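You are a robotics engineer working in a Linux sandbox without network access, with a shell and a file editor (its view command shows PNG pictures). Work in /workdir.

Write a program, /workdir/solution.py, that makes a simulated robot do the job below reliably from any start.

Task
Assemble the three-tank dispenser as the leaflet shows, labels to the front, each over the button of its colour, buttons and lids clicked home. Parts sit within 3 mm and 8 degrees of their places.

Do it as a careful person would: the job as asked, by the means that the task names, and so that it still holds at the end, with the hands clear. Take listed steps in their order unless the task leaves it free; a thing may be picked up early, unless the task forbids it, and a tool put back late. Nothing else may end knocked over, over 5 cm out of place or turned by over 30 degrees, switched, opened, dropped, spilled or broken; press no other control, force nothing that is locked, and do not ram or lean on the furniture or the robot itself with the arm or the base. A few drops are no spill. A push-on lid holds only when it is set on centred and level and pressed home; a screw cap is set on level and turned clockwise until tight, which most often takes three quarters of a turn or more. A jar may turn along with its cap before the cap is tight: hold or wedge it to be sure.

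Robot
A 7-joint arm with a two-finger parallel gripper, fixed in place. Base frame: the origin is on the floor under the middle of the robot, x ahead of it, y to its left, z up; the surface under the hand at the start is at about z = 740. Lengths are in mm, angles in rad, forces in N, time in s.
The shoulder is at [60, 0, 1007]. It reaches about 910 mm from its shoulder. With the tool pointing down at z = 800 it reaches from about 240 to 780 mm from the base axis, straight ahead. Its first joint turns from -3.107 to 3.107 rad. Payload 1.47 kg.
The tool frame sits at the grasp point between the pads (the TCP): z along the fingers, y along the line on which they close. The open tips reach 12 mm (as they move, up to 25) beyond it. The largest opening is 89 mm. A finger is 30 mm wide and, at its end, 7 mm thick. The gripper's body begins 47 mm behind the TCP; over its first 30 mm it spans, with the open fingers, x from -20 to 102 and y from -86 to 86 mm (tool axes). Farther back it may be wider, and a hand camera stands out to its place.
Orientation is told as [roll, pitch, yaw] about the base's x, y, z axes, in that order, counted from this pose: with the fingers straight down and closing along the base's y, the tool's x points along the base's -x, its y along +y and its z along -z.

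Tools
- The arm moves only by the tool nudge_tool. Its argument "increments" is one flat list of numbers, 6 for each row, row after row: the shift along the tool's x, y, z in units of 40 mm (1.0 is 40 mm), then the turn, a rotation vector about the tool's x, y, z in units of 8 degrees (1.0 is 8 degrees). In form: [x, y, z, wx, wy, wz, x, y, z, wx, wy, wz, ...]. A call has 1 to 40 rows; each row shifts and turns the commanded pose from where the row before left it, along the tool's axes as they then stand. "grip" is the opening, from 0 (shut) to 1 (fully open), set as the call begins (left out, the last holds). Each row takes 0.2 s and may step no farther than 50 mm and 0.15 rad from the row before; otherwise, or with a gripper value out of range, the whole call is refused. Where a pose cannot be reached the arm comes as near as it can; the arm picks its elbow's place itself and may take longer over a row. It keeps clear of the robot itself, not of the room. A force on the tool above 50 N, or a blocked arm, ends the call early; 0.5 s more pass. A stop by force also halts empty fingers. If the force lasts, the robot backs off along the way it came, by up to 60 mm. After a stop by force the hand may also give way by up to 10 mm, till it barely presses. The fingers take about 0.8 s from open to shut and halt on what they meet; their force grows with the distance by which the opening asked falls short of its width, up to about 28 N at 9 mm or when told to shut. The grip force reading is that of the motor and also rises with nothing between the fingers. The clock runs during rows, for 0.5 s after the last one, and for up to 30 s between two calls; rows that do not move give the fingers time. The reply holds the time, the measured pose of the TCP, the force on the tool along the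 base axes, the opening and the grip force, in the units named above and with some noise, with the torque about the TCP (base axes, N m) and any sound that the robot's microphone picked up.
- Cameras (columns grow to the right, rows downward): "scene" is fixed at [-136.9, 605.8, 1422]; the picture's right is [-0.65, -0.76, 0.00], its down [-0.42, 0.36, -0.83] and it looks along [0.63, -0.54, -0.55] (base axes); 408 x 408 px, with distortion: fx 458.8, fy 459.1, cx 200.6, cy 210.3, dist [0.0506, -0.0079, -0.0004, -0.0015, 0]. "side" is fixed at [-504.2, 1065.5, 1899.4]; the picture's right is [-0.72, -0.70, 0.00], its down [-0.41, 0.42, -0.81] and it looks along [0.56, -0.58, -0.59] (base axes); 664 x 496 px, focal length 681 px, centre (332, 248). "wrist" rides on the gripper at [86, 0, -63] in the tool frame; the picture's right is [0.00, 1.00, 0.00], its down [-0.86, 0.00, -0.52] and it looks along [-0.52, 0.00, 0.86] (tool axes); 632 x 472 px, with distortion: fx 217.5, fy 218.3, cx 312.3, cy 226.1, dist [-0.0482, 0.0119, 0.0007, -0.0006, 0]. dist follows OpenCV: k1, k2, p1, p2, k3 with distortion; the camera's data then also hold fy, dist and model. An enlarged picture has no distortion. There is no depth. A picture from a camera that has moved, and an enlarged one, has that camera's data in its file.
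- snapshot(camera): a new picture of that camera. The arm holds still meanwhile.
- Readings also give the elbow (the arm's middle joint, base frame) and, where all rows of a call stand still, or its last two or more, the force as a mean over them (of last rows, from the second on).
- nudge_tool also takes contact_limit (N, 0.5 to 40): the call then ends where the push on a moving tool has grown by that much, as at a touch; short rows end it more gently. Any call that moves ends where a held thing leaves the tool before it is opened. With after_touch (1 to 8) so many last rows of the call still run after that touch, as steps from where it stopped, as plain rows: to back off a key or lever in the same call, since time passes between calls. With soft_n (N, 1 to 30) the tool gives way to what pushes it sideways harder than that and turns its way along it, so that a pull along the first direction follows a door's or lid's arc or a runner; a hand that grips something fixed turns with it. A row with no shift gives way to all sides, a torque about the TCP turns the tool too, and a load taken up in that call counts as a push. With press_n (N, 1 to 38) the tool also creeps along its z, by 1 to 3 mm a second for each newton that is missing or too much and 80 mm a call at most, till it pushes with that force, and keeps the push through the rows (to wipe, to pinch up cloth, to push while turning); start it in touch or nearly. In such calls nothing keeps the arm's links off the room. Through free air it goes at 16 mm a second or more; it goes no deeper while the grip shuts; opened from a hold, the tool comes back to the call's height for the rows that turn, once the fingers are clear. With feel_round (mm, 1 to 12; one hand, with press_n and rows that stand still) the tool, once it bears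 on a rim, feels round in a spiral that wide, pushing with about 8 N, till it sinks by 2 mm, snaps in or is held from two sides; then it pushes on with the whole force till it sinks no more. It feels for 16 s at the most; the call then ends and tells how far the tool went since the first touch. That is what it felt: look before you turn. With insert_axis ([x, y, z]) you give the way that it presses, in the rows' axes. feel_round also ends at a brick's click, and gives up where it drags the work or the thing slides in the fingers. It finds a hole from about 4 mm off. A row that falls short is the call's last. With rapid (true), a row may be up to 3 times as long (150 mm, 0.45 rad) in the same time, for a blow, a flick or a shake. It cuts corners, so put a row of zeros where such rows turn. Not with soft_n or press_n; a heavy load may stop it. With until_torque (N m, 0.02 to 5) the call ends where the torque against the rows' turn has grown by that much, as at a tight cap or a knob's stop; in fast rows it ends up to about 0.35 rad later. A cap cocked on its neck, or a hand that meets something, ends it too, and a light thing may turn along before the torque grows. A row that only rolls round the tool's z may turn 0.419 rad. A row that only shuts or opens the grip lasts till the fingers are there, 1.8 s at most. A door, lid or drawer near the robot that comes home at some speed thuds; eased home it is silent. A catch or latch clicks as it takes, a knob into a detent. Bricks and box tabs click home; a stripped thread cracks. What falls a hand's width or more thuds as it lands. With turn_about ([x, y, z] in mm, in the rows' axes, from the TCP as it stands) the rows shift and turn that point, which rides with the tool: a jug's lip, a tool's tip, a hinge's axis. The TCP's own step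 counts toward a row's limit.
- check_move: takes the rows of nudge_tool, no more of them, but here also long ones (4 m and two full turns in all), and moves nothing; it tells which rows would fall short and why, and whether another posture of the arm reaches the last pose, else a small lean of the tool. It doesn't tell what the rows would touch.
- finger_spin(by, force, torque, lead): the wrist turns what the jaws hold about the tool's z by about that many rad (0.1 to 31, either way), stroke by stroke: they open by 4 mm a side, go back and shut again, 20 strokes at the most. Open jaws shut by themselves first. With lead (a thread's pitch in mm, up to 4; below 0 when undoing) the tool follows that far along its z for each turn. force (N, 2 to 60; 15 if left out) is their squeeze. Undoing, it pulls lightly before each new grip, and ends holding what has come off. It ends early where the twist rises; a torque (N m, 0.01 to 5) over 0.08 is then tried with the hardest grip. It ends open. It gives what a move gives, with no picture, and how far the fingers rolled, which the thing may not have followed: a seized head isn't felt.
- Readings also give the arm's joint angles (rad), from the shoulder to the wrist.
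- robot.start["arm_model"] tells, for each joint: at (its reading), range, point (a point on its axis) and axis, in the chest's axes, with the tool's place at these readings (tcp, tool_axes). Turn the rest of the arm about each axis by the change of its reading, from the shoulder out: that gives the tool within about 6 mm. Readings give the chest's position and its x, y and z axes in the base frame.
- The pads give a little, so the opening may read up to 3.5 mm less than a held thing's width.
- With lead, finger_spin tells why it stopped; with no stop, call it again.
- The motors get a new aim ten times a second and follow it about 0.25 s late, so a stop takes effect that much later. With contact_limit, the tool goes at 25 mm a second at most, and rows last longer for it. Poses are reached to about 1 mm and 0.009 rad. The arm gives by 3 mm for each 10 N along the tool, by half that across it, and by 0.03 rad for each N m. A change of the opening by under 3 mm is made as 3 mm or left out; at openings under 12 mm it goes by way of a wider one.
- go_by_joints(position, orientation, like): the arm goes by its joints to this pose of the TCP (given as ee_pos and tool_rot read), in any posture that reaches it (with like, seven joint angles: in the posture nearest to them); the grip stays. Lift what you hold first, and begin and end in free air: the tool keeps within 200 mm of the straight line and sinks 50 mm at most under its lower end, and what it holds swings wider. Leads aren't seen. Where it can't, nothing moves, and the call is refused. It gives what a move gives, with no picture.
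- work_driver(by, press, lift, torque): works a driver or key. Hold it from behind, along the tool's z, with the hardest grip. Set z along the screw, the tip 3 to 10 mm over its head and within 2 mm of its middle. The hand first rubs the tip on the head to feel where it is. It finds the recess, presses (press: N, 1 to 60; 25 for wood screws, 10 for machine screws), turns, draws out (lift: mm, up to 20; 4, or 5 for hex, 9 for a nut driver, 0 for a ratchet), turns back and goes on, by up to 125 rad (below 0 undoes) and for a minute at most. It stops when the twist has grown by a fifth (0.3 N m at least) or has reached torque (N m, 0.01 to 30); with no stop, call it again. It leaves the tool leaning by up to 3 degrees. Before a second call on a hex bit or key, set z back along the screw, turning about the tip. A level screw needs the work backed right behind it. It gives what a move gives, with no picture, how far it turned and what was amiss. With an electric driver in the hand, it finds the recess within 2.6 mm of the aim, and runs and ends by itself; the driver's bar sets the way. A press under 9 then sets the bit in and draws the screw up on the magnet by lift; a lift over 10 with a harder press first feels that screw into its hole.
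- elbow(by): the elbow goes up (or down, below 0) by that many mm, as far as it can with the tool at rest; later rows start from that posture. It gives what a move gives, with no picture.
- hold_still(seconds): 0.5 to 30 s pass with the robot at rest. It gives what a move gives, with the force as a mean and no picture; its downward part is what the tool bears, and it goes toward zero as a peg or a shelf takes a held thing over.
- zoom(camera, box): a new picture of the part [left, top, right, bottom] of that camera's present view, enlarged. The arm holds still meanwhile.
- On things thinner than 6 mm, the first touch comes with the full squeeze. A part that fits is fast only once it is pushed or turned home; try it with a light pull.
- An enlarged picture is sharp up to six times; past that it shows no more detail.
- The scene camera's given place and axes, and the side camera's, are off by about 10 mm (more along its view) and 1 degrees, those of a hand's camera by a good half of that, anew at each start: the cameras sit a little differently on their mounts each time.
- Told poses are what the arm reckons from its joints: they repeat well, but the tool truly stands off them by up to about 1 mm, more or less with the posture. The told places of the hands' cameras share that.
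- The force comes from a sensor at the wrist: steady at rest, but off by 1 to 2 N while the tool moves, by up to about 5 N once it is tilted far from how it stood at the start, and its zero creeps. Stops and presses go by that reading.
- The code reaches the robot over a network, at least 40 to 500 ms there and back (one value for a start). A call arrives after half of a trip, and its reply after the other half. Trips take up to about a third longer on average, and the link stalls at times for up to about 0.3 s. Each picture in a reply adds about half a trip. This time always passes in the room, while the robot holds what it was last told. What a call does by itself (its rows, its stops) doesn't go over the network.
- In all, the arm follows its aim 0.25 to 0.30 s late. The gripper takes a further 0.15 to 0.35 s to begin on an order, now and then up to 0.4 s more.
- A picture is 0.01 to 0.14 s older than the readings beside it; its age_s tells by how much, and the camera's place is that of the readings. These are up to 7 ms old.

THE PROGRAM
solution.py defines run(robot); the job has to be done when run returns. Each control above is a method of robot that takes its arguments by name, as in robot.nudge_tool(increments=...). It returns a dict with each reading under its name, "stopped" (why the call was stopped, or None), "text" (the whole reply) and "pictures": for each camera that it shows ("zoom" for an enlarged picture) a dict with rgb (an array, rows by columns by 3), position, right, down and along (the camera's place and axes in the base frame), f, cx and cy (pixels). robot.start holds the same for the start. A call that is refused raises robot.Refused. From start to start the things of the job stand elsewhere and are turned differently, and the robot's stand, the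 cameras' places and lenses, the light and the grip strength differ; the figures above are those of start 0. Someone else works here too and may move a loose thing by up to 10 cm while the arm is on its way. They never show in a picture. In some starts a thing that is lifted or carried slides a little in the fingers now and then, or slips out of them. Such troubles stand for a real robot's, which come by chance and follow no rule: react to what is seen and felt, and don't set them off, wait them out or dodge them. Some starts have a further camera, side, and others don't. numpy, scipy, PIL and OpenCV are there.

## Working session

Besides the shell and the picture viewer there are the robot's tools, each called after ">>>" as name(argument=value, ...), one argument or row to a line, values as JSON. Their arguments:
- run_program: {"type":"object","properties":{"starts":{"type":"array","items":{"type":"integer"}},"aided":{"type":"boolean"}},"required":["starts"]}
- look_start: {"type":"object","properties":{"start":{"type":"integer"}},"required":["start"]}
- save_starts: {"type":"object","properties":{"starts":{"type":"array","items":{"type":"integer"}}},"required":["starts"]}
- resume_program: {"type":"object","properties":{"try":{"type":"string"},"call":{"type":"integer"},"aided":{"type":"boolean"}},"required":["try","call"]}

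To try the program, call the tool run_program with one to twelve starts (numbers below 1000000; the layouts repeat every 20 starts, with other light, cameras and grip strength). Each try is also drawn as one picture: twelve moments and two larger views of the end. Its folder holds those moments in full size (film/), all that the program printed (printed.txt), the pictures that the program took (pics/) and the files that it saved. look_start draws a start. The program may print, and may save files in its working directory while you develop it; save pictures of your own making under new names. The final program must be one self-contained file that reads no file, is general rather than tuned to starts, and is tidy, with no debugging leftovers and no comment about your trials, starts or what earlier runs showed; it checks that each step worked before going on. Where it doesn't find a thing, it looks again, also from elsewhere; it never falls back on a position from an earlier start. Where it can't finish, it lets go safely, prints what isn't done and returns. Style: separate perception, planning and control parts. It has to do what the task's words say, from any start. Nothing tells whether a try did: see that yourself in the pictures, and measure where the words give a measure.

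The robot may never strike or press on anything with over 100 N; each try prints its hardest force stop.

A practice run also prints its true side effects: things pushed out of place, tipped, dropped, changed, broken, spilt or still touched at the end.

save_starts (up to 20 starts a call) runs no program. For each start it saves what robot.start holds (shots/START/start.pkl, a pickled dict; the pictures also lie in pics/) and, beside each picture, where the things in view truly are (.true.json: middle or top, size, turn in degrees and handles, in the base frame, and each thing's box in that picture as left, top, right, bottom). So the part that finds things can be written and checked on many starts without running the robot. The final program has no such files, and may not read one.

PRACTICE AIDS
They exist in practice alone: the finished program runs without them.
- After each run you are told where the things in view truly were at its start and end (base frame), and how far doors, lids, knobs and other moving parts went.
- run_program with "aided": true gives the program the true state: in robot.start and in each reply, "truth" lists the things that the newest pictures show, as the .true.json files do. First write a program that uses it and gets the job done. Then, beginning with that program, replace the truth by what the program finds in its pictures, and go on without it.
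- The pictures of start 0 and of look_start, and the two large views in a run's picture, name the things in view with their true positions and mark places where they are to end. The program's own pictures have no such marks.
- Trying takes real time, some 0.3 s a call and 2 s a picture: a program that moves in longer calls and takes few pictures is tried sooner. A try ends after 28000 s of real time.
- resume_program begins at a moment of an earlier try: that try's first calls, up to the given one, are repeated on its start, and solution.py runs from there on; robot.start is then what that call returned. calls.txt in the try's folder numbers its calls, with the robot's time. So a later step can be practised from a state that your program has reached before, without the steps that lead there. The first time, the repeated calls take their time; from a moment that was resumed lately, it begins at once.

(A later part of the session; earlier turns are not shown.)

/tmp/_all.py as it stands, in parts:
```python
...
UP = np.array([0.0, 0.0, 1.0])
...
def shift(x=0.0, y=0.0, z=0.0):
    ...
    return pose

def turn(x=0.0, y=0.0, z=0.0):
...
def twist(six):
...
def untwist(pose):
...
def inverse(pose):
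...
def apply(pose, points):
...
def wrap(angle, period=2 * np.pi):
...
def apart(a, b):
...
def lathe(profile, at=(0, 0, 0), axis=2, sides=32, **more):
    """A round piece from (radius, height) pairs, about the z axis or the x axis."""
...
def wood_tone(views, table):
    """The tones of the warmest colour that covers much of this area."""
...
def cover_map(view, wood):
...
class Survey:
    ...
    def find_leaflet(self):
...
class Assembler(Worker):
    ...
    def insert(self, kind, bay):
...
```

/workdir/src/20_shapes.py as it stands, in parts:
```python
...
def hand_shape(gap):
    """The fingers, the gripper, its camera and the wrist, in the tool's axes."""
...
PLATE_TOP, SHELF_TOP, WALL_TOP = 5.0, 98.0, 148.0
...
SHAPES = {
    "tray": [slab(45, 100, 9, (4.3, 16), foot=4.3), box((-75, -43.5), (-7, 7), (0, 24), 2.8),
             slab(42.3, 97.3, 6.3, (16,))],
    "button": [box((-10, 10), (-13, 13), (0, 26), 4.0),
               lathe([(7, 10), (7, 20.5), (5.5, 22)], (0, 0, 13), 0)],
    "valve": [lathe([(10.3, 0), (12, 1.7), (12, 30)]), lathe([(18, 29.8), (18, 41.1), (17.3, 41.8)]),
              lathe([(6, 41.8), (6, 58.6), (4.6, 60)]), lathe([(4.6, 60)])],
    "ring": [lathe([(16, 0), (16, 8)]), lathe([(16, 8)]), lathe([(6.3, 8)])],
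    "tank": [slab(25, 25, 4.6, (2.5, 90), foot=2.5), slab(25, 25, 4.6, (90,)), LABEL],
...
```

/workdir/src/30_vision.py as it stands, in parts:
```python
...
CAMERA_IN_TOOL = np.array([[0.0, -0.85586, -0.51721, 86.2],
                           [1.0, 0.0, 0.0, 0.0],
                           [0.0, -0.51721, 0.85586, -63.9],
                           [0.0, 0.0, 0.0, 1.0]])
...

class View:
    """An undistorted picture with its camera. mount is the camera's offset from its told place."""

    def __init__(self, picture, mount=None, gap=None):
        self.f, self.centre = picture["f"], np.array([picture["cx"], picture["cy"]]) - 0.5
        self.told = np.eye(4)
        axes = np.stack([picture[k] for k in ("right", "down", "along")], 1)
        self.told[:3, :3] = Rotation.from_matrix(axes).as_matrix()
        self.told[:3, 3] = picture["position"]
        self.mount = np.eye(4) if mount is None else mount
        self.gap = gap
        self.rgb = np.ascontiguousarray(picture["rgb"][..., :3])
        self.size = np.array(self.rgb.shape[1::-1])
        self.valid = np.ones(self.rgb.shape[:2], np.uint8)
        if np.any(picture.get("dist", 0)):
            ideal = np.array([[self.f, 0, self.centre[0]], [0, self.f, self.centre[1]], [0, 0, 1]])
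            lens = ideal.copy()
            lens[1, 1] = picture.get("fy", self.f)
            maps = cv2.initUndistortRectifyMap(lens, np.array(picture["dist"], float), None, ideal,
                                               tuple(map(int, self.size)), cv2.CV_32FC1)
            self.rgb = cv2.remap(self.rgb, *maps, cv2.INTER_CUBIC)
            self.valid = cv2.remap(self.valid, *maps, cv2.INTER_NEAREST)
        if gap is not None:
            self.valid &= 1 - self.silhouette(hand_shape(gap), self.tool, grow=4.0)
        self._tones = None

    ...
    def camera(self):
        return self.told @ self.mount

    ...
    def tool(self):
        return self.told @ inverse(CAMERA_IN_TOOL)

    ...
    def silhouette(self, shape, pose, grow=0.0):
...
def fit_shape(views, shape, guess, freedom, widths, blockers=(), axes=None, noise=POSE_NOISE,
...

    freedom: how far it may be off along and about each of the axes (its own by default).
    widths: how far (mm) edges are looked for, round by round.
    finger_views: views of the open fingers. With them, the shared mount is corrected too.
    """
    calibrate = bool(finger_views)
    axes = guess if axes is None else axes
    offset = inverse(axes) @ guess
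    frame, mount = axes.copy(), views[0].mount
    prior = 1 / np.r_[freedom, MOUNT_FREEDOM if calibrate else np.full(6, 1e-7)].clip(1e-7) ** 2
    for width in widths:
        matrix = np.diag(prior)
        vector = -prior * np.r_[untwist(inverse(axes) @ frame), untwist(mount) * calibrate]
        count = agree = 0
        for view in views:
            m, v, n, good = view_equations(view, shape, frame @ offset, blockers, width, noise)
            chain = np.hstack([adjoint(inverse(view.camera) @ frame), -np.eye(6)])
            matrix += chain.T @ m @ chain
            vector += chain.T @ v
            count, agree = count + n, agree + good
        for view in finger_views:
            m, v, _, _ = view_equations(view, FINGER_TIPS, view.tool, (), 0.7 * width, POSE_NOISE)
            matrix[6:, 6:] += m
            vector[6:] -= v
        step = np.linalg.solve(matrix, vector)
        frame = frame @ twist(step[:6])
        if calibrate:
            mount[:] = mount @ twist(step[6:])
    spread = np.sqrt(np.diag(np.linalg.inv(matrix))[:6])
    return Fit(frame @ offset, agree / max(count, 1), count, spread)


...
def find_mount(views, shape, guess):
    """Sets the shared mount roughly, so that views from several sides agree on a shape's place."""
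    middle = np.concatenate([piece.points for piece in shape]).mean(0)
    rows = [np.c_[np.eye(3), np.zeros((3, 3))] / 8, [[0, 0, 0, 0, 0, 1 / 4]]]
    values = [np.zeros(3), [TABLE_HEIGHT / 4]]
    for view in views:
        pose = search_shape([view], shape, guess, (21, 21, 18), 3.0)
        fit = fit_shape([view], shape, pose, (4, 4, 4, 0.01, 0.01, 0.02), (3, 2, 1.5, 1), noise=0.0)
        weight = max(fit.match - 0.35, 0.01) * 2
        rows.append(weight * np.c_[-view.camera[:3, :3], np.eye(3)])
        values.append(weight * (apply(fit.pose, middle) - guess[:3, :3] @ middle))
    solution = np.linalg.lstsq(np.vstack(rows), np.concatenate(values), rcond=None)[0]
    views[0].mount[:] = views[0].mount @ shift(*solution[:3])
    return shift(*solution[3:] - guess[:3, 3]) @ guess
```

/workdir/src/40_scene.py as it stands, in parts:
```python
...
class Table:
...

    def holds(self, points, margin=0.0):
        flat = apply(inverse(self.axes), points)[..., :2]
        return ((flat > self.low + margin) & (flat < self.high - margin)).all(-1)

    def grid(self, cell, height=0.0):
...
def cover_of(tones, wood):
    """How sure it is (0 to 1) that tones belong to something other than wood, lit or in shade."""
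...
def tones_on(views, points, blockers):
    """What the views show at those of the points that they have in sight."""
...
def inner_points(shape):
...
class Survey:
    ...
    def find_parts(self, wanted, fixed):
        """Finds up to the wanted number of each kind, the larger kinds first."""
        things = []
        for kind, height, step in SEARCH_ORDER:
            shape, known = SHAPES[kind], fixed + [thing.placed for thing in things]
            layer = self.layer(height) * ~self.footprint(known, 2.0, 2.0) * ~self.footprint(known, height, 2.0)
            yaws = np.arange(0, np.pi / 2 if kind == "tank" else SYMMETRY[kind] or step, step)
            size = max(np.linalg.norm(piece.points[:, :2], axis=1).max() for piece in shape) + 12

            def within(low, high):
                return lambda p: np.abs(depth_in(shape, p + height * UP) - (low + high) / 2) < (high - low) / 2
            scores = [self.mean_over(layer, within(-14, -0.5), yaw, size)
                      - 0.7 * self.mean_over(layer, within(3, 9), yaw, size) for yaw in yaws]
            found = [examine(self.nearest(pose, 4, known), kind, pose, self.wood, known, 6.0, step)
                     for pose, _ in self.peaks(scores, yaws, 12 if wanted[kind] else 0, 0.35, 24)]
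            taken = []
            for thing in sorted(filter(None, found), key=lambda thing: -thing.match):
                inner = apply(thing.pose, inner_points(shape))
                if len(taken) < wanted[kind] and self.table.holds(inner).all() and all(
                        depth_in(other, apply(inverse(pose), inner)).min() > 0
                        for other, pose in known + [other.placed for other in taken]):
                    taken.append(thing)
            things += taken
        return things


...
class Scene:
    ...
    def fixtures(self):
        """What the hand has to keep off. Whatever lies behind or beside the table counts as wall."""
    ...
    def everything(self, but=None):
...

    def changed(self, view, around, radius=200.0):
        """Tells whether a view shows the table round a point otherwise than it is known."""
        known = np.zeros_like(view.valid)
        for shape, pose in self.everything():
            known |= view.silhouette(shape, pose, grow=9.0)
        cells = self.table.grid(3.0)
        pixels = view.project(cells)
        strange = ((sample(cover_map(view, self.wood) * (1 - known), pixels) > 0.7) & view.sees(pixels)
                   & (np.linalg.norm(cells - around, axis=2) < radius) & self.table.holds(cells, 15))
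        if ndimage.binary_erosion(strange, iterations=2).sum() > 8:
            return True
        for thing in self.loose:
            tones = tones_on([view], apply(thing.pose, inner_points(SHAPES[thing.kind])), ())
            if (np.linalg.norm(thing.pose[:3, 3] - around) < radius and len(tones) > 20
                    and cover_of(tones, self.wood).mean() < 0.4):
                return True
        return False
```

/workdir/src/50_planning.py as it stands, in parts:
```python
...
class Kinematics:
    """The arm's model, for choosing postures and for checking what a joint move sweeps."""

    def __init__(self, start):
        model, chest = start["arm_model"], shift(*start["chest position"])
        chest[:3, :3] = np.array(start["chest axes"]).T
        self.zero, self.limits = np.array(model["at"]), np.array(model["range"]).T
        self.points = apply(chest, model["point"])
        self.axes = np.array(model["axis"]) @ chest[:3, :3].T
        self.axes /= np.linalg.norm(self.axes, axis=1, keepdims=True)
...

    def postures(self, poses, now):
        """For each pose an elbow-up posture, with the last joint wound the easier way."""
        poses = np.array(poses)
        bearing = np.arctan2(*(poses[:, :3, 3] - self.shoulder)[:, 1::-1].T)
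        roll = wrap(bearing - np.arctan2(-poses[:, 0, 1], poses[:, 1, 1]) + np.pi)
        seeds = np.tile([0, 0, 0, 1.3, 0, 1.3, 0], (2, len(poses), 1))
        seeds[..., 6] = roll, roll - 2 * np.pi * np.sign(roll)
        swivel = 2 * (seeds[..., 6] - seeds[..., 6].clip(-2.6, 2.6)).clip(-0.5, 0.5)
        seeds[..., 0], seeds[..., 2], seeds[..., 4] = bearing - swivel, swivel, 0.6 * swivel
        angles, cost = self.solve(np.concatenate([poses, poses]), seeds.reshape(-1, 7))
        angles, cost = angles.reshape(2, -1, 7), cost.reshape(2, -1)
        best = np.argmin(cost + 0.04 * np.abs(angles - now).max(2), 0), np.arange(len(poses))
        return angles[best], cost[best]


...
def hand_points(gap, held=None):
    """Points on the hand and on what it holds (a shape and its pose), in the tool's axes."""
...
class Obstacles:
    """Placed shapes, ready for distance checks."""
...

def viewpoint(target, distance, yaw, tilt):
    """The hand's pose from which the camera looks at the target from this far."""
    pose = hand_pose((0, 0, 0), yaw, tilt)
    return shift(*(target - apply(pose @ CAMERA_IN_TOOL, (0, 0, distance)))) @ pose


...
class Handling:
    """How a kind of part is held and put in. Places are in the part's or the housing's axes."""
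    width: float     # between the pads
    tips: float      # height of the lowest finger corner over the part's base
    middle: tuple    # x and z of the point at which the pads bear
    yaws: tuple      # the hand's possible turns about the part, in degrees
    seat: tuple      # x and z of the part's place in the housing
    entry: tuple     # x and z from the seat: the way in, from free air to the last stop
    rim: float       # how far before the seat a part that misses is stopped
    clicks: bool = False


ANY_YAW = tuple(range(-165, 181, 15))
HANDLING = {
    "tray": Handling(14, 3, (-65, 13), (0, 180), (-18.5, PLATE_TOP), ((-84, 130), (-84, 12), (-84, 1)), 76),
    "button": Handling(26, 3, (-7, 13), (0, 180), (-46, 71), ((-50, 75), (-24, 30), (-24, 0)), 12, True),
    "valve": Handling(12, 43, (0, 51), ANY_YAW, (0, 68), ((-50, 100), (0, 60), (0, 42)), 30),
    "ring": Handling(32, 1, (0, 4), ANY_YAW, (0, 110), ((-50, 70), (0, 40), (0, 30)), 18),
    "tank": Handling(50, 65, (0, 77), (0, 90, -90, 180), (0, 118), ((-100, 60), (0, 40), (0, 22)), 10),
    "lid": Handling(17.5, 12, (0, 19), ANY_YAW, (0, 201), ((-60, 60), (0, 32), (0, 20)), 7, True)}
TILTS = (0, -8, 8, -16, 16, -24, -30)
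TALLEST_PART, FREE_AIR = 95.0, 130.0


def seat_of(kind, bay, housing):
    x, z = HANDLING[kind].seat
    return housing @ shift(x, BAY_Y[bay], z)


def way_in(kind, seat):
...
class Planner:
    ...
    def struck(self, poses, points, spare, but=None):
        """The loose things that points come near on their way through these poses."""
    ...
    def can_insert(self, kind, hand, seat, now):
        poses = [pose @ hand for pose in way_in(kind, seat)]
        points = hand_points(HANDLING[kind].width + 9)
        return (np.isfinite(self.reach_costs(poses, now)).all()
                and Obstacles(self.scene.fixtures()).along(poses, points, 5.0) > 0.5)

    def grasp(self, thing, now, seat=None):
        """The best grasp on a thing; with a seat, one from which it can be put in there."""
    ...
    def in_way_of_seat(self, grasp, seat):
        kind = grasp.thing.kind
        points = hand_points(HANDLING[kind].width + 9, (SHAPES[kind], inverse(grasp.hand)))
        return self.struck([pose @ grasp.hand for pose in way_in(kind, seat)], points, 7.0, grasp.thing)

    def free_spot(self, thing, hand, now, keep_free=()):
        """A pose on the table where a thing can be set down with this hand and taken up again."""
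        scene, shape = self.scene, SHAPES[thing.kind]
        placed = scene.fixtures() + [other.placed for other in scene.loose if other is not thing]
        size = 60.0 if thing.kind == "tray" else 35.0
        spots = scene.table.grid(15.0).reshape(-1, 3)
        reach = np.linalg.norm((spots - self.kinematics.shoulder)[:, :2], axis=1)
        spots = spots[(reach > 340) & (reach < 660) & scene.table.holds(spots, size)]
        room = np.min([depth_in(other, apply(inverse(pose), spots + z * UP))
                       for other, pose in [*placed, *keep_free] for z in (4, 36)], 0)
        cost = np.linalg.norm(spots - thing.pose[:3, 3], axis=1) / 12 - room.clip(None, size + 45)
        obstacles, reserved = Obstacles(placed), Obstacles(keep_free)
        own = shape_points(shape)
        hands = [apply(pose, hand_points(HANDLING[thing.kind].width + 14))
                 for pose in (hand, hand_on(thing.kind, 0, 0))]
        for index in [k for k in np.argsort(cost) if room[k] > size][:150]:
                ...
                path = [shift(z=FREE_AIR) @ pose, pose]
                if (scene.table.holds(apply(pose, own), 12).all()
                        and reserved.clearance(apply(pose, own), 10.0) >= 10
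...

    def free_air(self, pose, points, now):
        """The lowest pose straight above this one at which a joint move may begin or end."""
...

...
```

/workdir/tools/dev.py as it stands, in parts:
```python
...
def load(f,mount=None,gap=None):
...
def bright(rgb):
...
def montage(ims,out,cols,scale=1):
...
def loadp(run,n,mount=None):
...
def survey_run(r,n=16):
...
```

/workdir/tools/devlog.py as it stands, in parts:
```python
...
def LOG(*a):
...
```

```bash
cd /workdir && cat > tools/c1.py <<'E'
import sys; sys.path.insert(0,'/workdir/tools')
from dev import *
r='runs/015_start3'; V,S,H=survey_run(r); m=V[0].mount; L=S.find_leaflet()
ims=[]
for n in (42,275):
    v=loadp(r,n,m); cov=cover_map(v,S.wood)
    ims+= [bright(v.rgb),(cov*255).astype('uint8')]
    print(S.wood, wood_tone([v],S.table), wood_tone(V[:4],S.table))
montage(ims,'view/a.png',2)
E
python3 tools/c1.py; tail -3 runs/016_start0/log.txt | cut -c1-600
```

```text
[4.3  0.35 0.07] [4.62 0.35 0.07] [4.41 0.36 0.07]
[4.3  0.35 0.07] [4.64 0.32 0.06] [4.41 0.36 0.07]
#36 nudge incre=[50.0, 245.0, 0.0, 0.0, 0.0, 0.0, 13] -> 97.0 [313.0, -38.4, 945.6] [0.5, 3.0, -2.8] F [-0.1, -0.3, 0.0] M [0.06, -0.02, -0.01] gap 0.0 0.1 J [-1.24, -1.13, 0.83, 2.64, 0.7, 1.53, 2.32]  stops so far:1, the hardest at 68 N
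>> yaw 0 tilt 0 [300. -55. 930.] err 26.2 4.1 J [-1.24 -1.13  0.83  2.63  0.7   1.53  2.32]
>> {'stopped': None, 'text': 'every row is in reach', 'every row is in reach': '', 'truth': [{'name': 'drip tray', 'centre': [389.0, 252.0, 752.0], 'size': [200.0, 120.0, 24.0], 'yaw': -90.0, 'tilt': 0, 'foot_top_z': [740.0, 764.0]}, {'name': 'valve', 'centre': [565.0, -281.0, 770.0], 'size': [36.0, 36.0, 60.0], 'yaw': -42.0, 'tilt': 0, 'foot_top_z': [740.0, 800.0]}, {'name': 'seal ring', 'centre': [609.0, 182.0, 744.0], 'size': [32.0, 32.0, 8.0], 'yaw': -131.0, 'tilt': 0, 'foot_top_z': [740.0, 748.0]}, {'name': 'green label tank', 'centre': [624.0, 259.0, 785.0], 'size': [50.0, 50.0, 90.0], '
```

View /workdir/view/a.png

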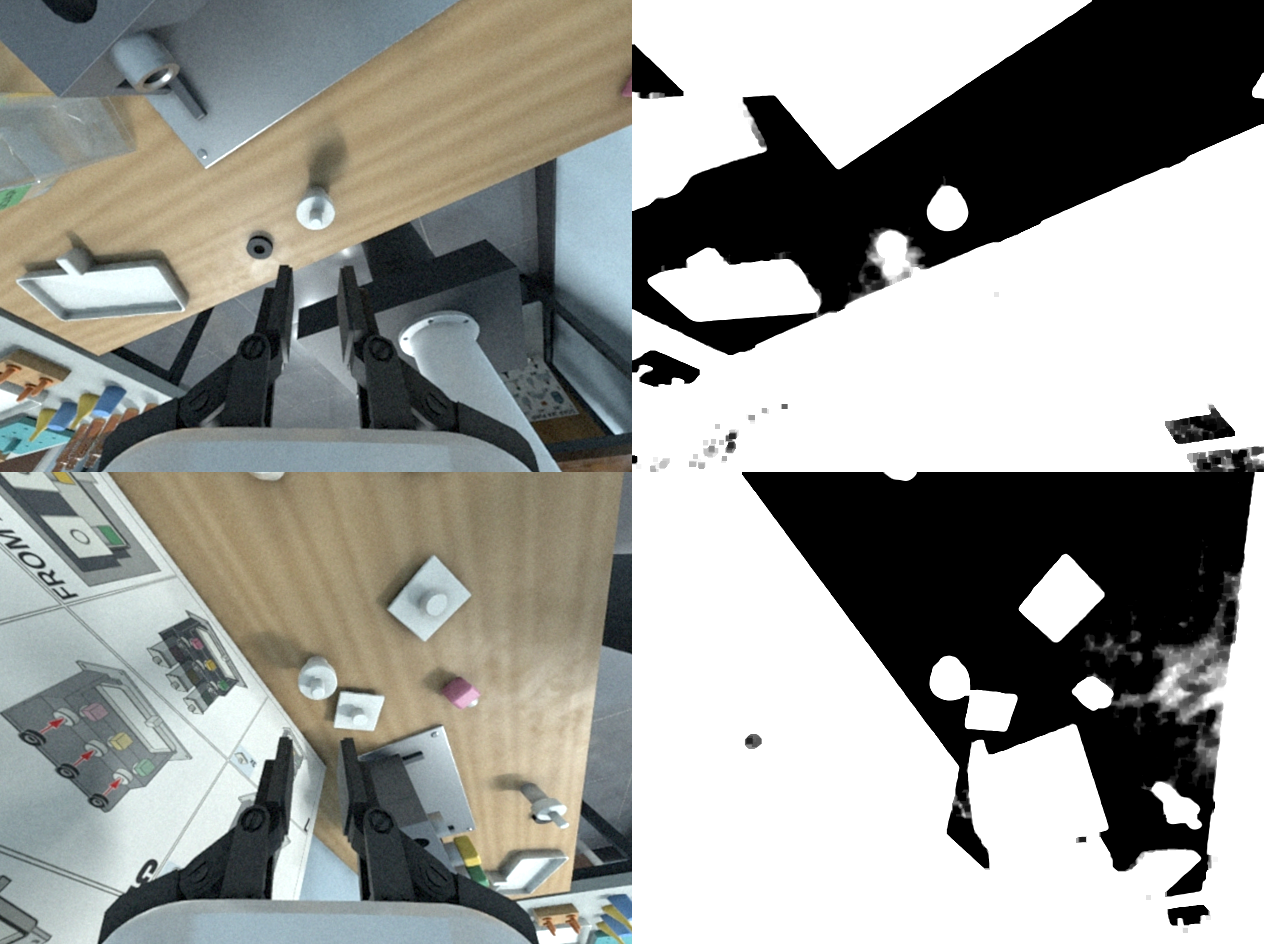

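```bash
cd /workdir && cp -r src src_v1 && python3 - <<'E'
import re
p='src/30_vision.py'; s=open(p).read()
s=s.replace('''class View:
    """An undistorted picture with its camera. mount is the camera's offset from its told place."""

    def __init__(self, picture, mount=None, gap=None):
''','''class Rig:
    """A camera's told place on the tool, and the offset (mount) of its true place from the told one."""

    def __init__(self):
        self.place, self.mount, self._readings = CAMERA_IN_TOOL, np.eye(4), []

    def note(self, tool, camera):
        self._readings.append(untwist(inverse(tool @ CAMERA_IN_TOOL) @ camera))
        self.place = CAMERA_IN_TOOL @ twist(np.median(self._readings, 0))


class View:
    """An undistorted picture with its camera. For the wrist camera, the hand is masked out."""

    def __init__(self, picture, rig, tool=None, gap=None):
''')
s=s.replace('''        self.mount = np.eye(4) if mount is None else mount
        self.gap = gap
''','''        self.rig = rig
''')
s=s.replace('''        if gap is not None:
            self.valid &= 1 - self.silhouette(hand_shape(gap), self.tool, grow=4.0)
''','''        if tool is not None:
            rig.note(tool, self.told)
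            self.valid &= 1 - self.silhouette(hand_shape(gap), tool, grow=3.0)
''')
s=s.replace("return self.told @ self.mount","return self.told @ self.rig.mount")
s=s.replace("return self.told @ inverse(CAMERA_IN_TOOL)","return self.told @ inverse(self.rig.place)")
s=s.replace("frame, mount = axes.copy(), views[0].mount","frame, rig = axes.copy(), views[0].rig")
s=s.replace("untwist(mount) * calibrate","untwist(rig.mount) * calibrate")
s=s.replace("mount[:] = mount @ twist(step[6:])","rig.mount = rig.mount @ twist(step[6:])")
s=s.replace("views[0].mount[:] = views[0].mount @ shift(*solution[:3])","views[0].rig.mount = views[0].rig.mount @ shift(*solution[:3])")
open(p,'w').write(s)

p='src/20_shapes.py'; s=open(p).read()
s=s.replace("lathe([(6.3, 8)])]","lathe([(7.2, 8)])]")
open(p,'w').write(s)

p='src/40_scene.py'; s=open(p).read()
i=s.index("    def changed(self")
s=s[:i]+'''    def changed(self, view, around, radius=200.0):
        """Tells whether a view shows bare wood where a loose thing near a point should be."""
        for thing in self.loose:
            tones = tones_on([view], apply(thing.pose, inner_points(SHAPES[thing.kind])), ())
            if (np.linalg.norm(thing.pose[:3, 3] - around) < radius and len(tones) > 20
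                    and cover_of(tones, self.wood).mean() < 0.5):
                LOG("  gone", thing.kind, thing.pose[:3, 3], cover_of(tones, self.wood).mean())
                return True
        return False


'''
open(p,'w').write(s)

p='src/50_planning.py'; s=open(p).read()
s=s.replace('''        bearing = np.arctan2(*(poses[:, :3, 3] - self.shoulder)[:, 1::-1].T)
        roll = wrap(bearing - np.arctan2(-poses[:, 0, 1], poses[:, 1, 1]) + np.pi)
''','''        bearing, roll = self.bearing(poses[:, :3, 3]), self.roll(poses)
''')
s=s.replace("cost + 0.04 * np.abs(angles - now).max(2)","cost + 0.25 * np.abs(angles - now).max(2)")
s=s.replace('''    def postures(self, poses, now):''','''    def bearing(self, points):
        return np.arctan2(points[..., 1] - self.shoulder[1], points[..., 0] - self.shoulder[0])

    def roll(self, poses, near=0.0):
        """About the last joint's angle with the elbow upright, wound as near as can be to a given one."""
        yaw = np.arctan2(-poses[..., 0, 1], poses[..., 1, 1])
        return near + wrap(self.bearing(poses[..., :3, 3]) - yaw + np.pi - near)

    def postures(self, poses, now):''')
s=s.replace('"""The arm\'s model, for choosing postures and for checking what a joint move sweeps."""','"""The arm\'s model, for telling what it reaches and which way round the hand has to turn."""')
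i=s.index("    def free_air(self")
s=s[:i]+'''    def course(self, start, goal, now, points, load=None):
        """Poses that lead the hand from start to goal; None if the goal is out of reach.

        An empty hand stays above everything loose. A load (its points in the tool's axes) is
        carried no higher than the things in its way ask for.
        """
        (posture,), (cost,) = self.kinematics.postures([goal], now)
        if not np.isfinite(cost):
            return None
        rolls = self.kinematics.roll(start, now[6]), self.kinematics.roll(goal, posture[6])
        return Course(self.kinematics, self.scene, start, goal, rolls, points, load).best()


'''
s=s.replace('''def viewpoint(target''','''class Relief:
    """The height of the highest thing over each cell of the table and of the room round it."""

    CELL, CORNER, SIZE = 4.0, np.array([-500.0, -1200.0]), (425, 600)

    def __init__(self, placed, floor):
        self.heights = np.full(self.SIZE, floor, np.float32)
        for planes, near, far in Obstacles(placed).pieces:
            low, high = (self.cell_of(corner).clip(0, self.SIZE) for corner in (near, far + self.CELL))
            cells = np.stack(np.meshgrid(*map(np.arange, low, high), indexing="ij"), -1)
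            rooms = -((cells + 0.5) * self.CELL + self.CORNER) @ planes[:, :2].T - planes[:, 3]
            steep = np.where(planes[:, 2] < 0, -1, 1) * np.maximum(np.abs(planes[:, 2]), 1e-6)
            tops, bottoms = (rooms / steep)[..., steep > 0].min(-1), (rooms / steep)[..., steep < 0].max(-1)
            patch = self.heights[low[0]:high[0], low[1]:high[1]]
            patch[:] = np.maximum(patch, np.where(tops >= bottoms, tops, floor))

    def cell_of(self, points):
        return ((points[..., :2] - self.CORNER) / self.CELL).astype(int)

    def widened(self, margin):
        relief, size = copy.copy(self), 2 * round(margin / self.CELL) + 1
        relief.heights = cv2.dilate(self.heights, cv2.getStructuringElement(cv2.MORPH_ELLIPSE, (size, size)))
        return relief

    def lift(self, clouds):
        """How far each cloud of points has to be raised to lie on top of everything."""
        cells = self.cell_of(clouds).clip(0, np.array(self.SIZE) - 1)
        return (self.heights[cells[..., 0], cells[..., 1]] - clouds[..., 2]).max(-1)


class Course:
    """The hand's way between two poses by two corners: x, y and the part of the turn done there."""

    PARTS = np.linspace(0, 1, 97)

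    def __init__(self, kinematics, scene, start, goal, rolls, points, load):
        self.kinematics, self.table, self.rolls, self.load = kinematics, scene.table, rolls, load
        self.start, self.goal = start, goal
        self.swing = np.diff(kinematics.bearing(np.array([start, goal])[:, :3, 3]))[0] - (rolls[1] - rolls[0])
        self.tip = untwist(inverse(start) @ turn(z=-self.swing) @ goal)[3:]
        self.sweep = 110 * np.hypot(self.swing, np.linalg.norm(self.tip))
        self.turns = np.array([self.turned(part)[:3, :3] for part in self.PARTS])
        keep = np.unique(np.concatenate([underside(points @ self.turns[k].T) for k in (0, 48, -1)]))
        self.bodies = (points[keep] @ self.turns.transpose(0, 2, 1)).astype(np.float32)
        relief = Relief(scene.fixtures() + [thing.placed for thing in scene.loose], scene.table.height)
        self.tight, self.wide = relief.widened(4), relief.widened(14 if load is not None else 24)
        self.least = self.table.height + (FREE_AIR if load is None else 0) - self.bodies[..., 2].min(1)

    def turned(self, part):
        return turn(z=part * self.swing) @ shift(*-self.start[:3, 3]) @ self.start @ turn(*part * self.tip)

    def track(self, corners):
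        """Rows of x, y, z and the part of the turn along a way, and what that way costs."""
        corners = np.vstack([[*self.start[:2, 3], 0], corners, [*self.goal[:2, 3], 1]])
        marks = np.r_[0, np.cumsum(np.linalg.norm(np.diff(corners, axis=0) * (1, 1, self.sweep), axis=1))]
        along = np.linspace(0, marks[-1], int(marks[-1] / 10) + 2)
        x, y, part = (np.interp(along, marks, column) for column in corners.T)
        which = (part * (len(self.PARTS) - 1)).round().astype(int)
        clouds = self.bodies[which] + np.c_[x, y, 0 * x][:, None].astype(np.float32)
        ends = np.minimum(along, along[-1] - along) < 28
        z = self.wide.lift(clouds)
        z[ends] = self.tight.lift(clouds[ends])
        z = np.maximum(z + (CARRY_GAP if self.load is not None else 25), self.least[which])
        z[[0, -1]] = np.maximum(z[[0, -1]], (self.start[2, 3], self.goal[2, 3]))
        z = (z - (2.0 if self.load is not None else 0.8) * np.abs(along - along[:, None])).max(1)
        rows = np.c_[x, y, z, part]
        rows = np.vstack([[*self.start[:3, 3], 0], rows, [*self.goal[:3, 3], 1]])
        steps = np.linalg.norm(np.diff(rows, axis=0) * (1, 1, 1, self.sweep), axis=1)
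        price = 1 + self.risk(rows, self.turns[np.r_[0, which, -1]])
        return rows, steps @ (price[1:] + price[:-1]) / 2

    def risk(self, rows, turns):
        """What speaks against each place: the arm's limits, and how far a load would fall."""
        kinematics, places = self.kinematics, rows[:, :3]
        wrist = places - 270 * turns[:, :, 2] - kinematics.shoulder
        bearing = kinematics.bearing(places)
        roll = self.rolls[0] + bearing - bearing[0] - rows[:, 3] * self.swing
        risk = 0
        for value, limit in ((np.linalg.norm(wrist, axis=1), 660), (100 * np.abs(roll), 300),
                             (-np.linalg.norm(wrist[:, :2], axis=1), -300),
                             (-np.linalg.norm((places - kinematics.shoulder)[:, :2], axis=1), -300)):
            risk = risk + (value - max(limit, value[0], value[-1])).clip(0)
        if self.load is not None:
            middle = places + turns @ self.load.mean(0)
            fall = places[:, 2] + (turns[:, 2] @ self.load.T).min(1) - self.table.height
            risk += fall.clip(0) / 25 + (50 + fall.clip(0, 80) - self.table.inside(middle)).clip(0) / 15
        return risk

    def best(self):
        """The poses of the cheapest way that a search finds."""
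        ends = np.array([[*self.start[:2, 3], 0], [*self.goal[:2, 3], 1]])
        corners = np.linspace(*ends, 4)[1:3]
        rows, cost = self.track(corners)
        direct = apart(self.start, self.goal) + self.sweep
        chance = np.random.default_rng(0)
        for spread in np.geomspace(1, 0.06, 400) if self.load is not None or cost > 1.3 * direct + 300 else ():
            trial = corners + chance.normal(size=(2, 3)) * (160, 160, 0.6) * spread * (chance.random((2, 1)) < 0.75)
            trial[:, 2] = np.sort(trial[:, 2].clip(0, 1))
            other, price = self.track(trial)
            if price < cost - 1:
                corners, rows, cost = trial, other, price
        marks = np.r_[0, np.cumsum(np.linalg.norm(np.diff(rows, axis=0) * (1, 1, 1, self.sweep), axis=1) + 1e-6)]
        pace = np.maximum(np.diff(marks) / (15 if self.load is not None else 32), np.diff(rows[:, 3]) * self.sweep / 14)
        times = np.r_[0, np.cumsum(pace)]
        moments = np.unique(np.concatenate([np.linspace(times[a], times[b], int(times[b] - times[a]) + 2)
                                            for a, b in ((0, 1), (1, -2), (-2, -1))]))[1:]
        return [shift(*row[:3]) @ self.turned(row[3])
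                for row in np.transpose([np.interp(moments, times, column) for column in rows.T])]


def underside(points, cell=8.0):
    """The numbers of the lowest point over each cell."""
    order = np.argsort(points[:, 2])
    return order[np.unique((points[order, :2] / cell).round(), axis=0, return_index=True)[1]]


def viewpoint(target''')
s=s.replace('''    entry: tuple     # x and z from the seat: the way in, from free air to the last stop
    rim: float       # how far before the seat a part that misses is stopped
    clicks: bool = False
''','''    entry: tuple     # x and z from the seat: the stops on the way in
    rim: float       # how far before the seat a part that misses is stopped
    press: tuple = None   # the opening, and x and z of the finger tips, for pressing it home
    clicks: bool = False

    @property
    def way(self):
        """The direction in which the part goes home."""
        return np.array([1.0, 0.0, 0.0]) if self.entry[-1][0] else -UP
''')
i=s.index('HANDLING = {'); j=s.index('def seat_of')
s=s[:i]+'''HANDLING = {
    "tray": Handling(14, 3, (-65, 13), (0, 180), (-18.5, PLATE_TOP), ((-100, 12), (-6, 10), (-6, 1)), 6),
    "button": Handling(26, 3, (-7, 13), (0, 180), (-46, 71), ((-24, 0), (-17, 0)), 12, (0, -25, 4), True),
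    "valve": Handling(12, 43, (0, 51), ANY_YAW, (0, 68), ((0, 45), (0, 35)), 30),
    "ring": Handling(32, 1, (0, 4), ANY_YAW, (0, 110), ((0, 33), (0, 23)), 18, (17, 0, 8)),
    "tank": Handling(50, 65, (0, 77), (0, 90, -90, 180), (0, 118), ((0, 25), (0, 15)), 10),
    "lid": Handling(17.5, 12, (0, 19), ANY_YAW, (0, 201), ((0, 22), (0, 12)), 7, (0, 0, 25), True)}
TILTS = (0, -8, 8, -16, 16, -24, -30)
FREE_AIR, CARRY_GAP = 115.0, 18.0


'''+s[j:]
s=s.replace('''        poses = [pose @ hand for pose in way_in(kind, seat)]
        points = hand_points(HANDLING[kind].width + 9)
''','''        poses = [pose @ hand for pose in way_in(kind, seat)]
        poses.insert(0, shift(z=50) @ poses[0])
        points = hand_points(HANDLING[kind].width + 9)
''')
s=s.replace('''        return self.struck([pose @ grasp.hand for pose in way_in(kind, seat)], points, 7.0, grasp.thing)
''','''        poses = [pose @ grasp.hand for pose in way_in(kind, seat)]
        return self.struck([shift(z=FREE_AIR) @ poses[0], *poses], points, 7.0, grasp.thing)
''')
open(p,'w').write(s)

p='src/40_scene.py'; s=open(p).read()
s=s.replace('''    def holds(self, points, margin=0.0):
        flat = apply(inverse(self.axes), points)[..., :2]
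        return ((flat > self.low + margin) & (flat < self.high - margin)).all(-1)
''','''    def inside(self, points):
        """How far points lie within the edges."""
        flat = apply(inverse(self.axes), points)[..., :2]
        return np.minimum(flat - self.low, self.high - flat).min(-1)
''')
s=s.replace("self.table.holds(inner).all()","self.table.inside(inner).min() > 0")
open(p,'w').write(s)
p='src/50_planning.py'; s=open(p).read()
s=s.replace("scene.table.holds(spots, size)","(scene.table.inside(spots) > size)")
s=s.replace("scene.table.holds(apply(pose, own), 12).all()","scene.table.inside(apply(pose, own)).min() > 12")
open(p,'w').write(s)
E
grep -n "holds" src/*.py; sed -n 1,30p runs/016_start0/log.txt | cut -c1-330 | grep -v "^#" | head -5; grep -h "out of reach" runs/016_start0/log.txt | head -2 | cut -c150-700
```

```text
src/50_planning.py:97:    """Points on the hand and on what it holds (a shape and its pose), in the tool's axes."""
src/60_control.py:135:        """An enlarged picture that holds these points, with a margin in mm."""
src/65_worker.py:18:        """Lifts the hand, and what it holds, straight into free air."""
>> reset [ 450.    0. 1090.] err 1.0 0.3 J [ 0.01 -0.29 -0.01  1.98 -0.    1.45 -1.57]
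>> yaw -45 tilt 0 [ 450.    0. 1090.] err 0.6 0.3 J [ 0.12 -0.3  -0.1   1.99 -0.03  1.45 -2.33]
>> yaw -20 tilt 0 [ 450.    0. 1090.] err 0.5 0.3 J [ 0.18 -0.3  -0.15  1.99 -0.04  1.45 -2.75]
>> yaw -10 tilt 0 [ 450.    0. 1090.] err 0.5 0.2 J [ 0.2  -0.3  -0.17  1.99 -0.05  1.45 -2.92]
>> yaw 0 tilt 0 [ 450.    0. 1090.] err 1.0 0.2 J [ 0.35 -0.31 -0.29  1.99 -0.09  1.45 -3.06]
22.7 J [-1.9, 1.94, 2.28, 2.14, -1.54, 2.35, -3.06]  out of reach, approached as far as the arm can:row 2 (row 2: joint 7 at its end (1 is at the shoulder); short by 0.0 mm and 0.087 rad)
0 23.3 J [-1.9, 1.94, 2.28, 2.14, -1.54, 2.35, -3.06]  out of reach, approached as far as the arm can:row 1 (row 1: joint 7 at its end (1 is at the shoulder); short by 0.0 mm and 0.087 rad)
```

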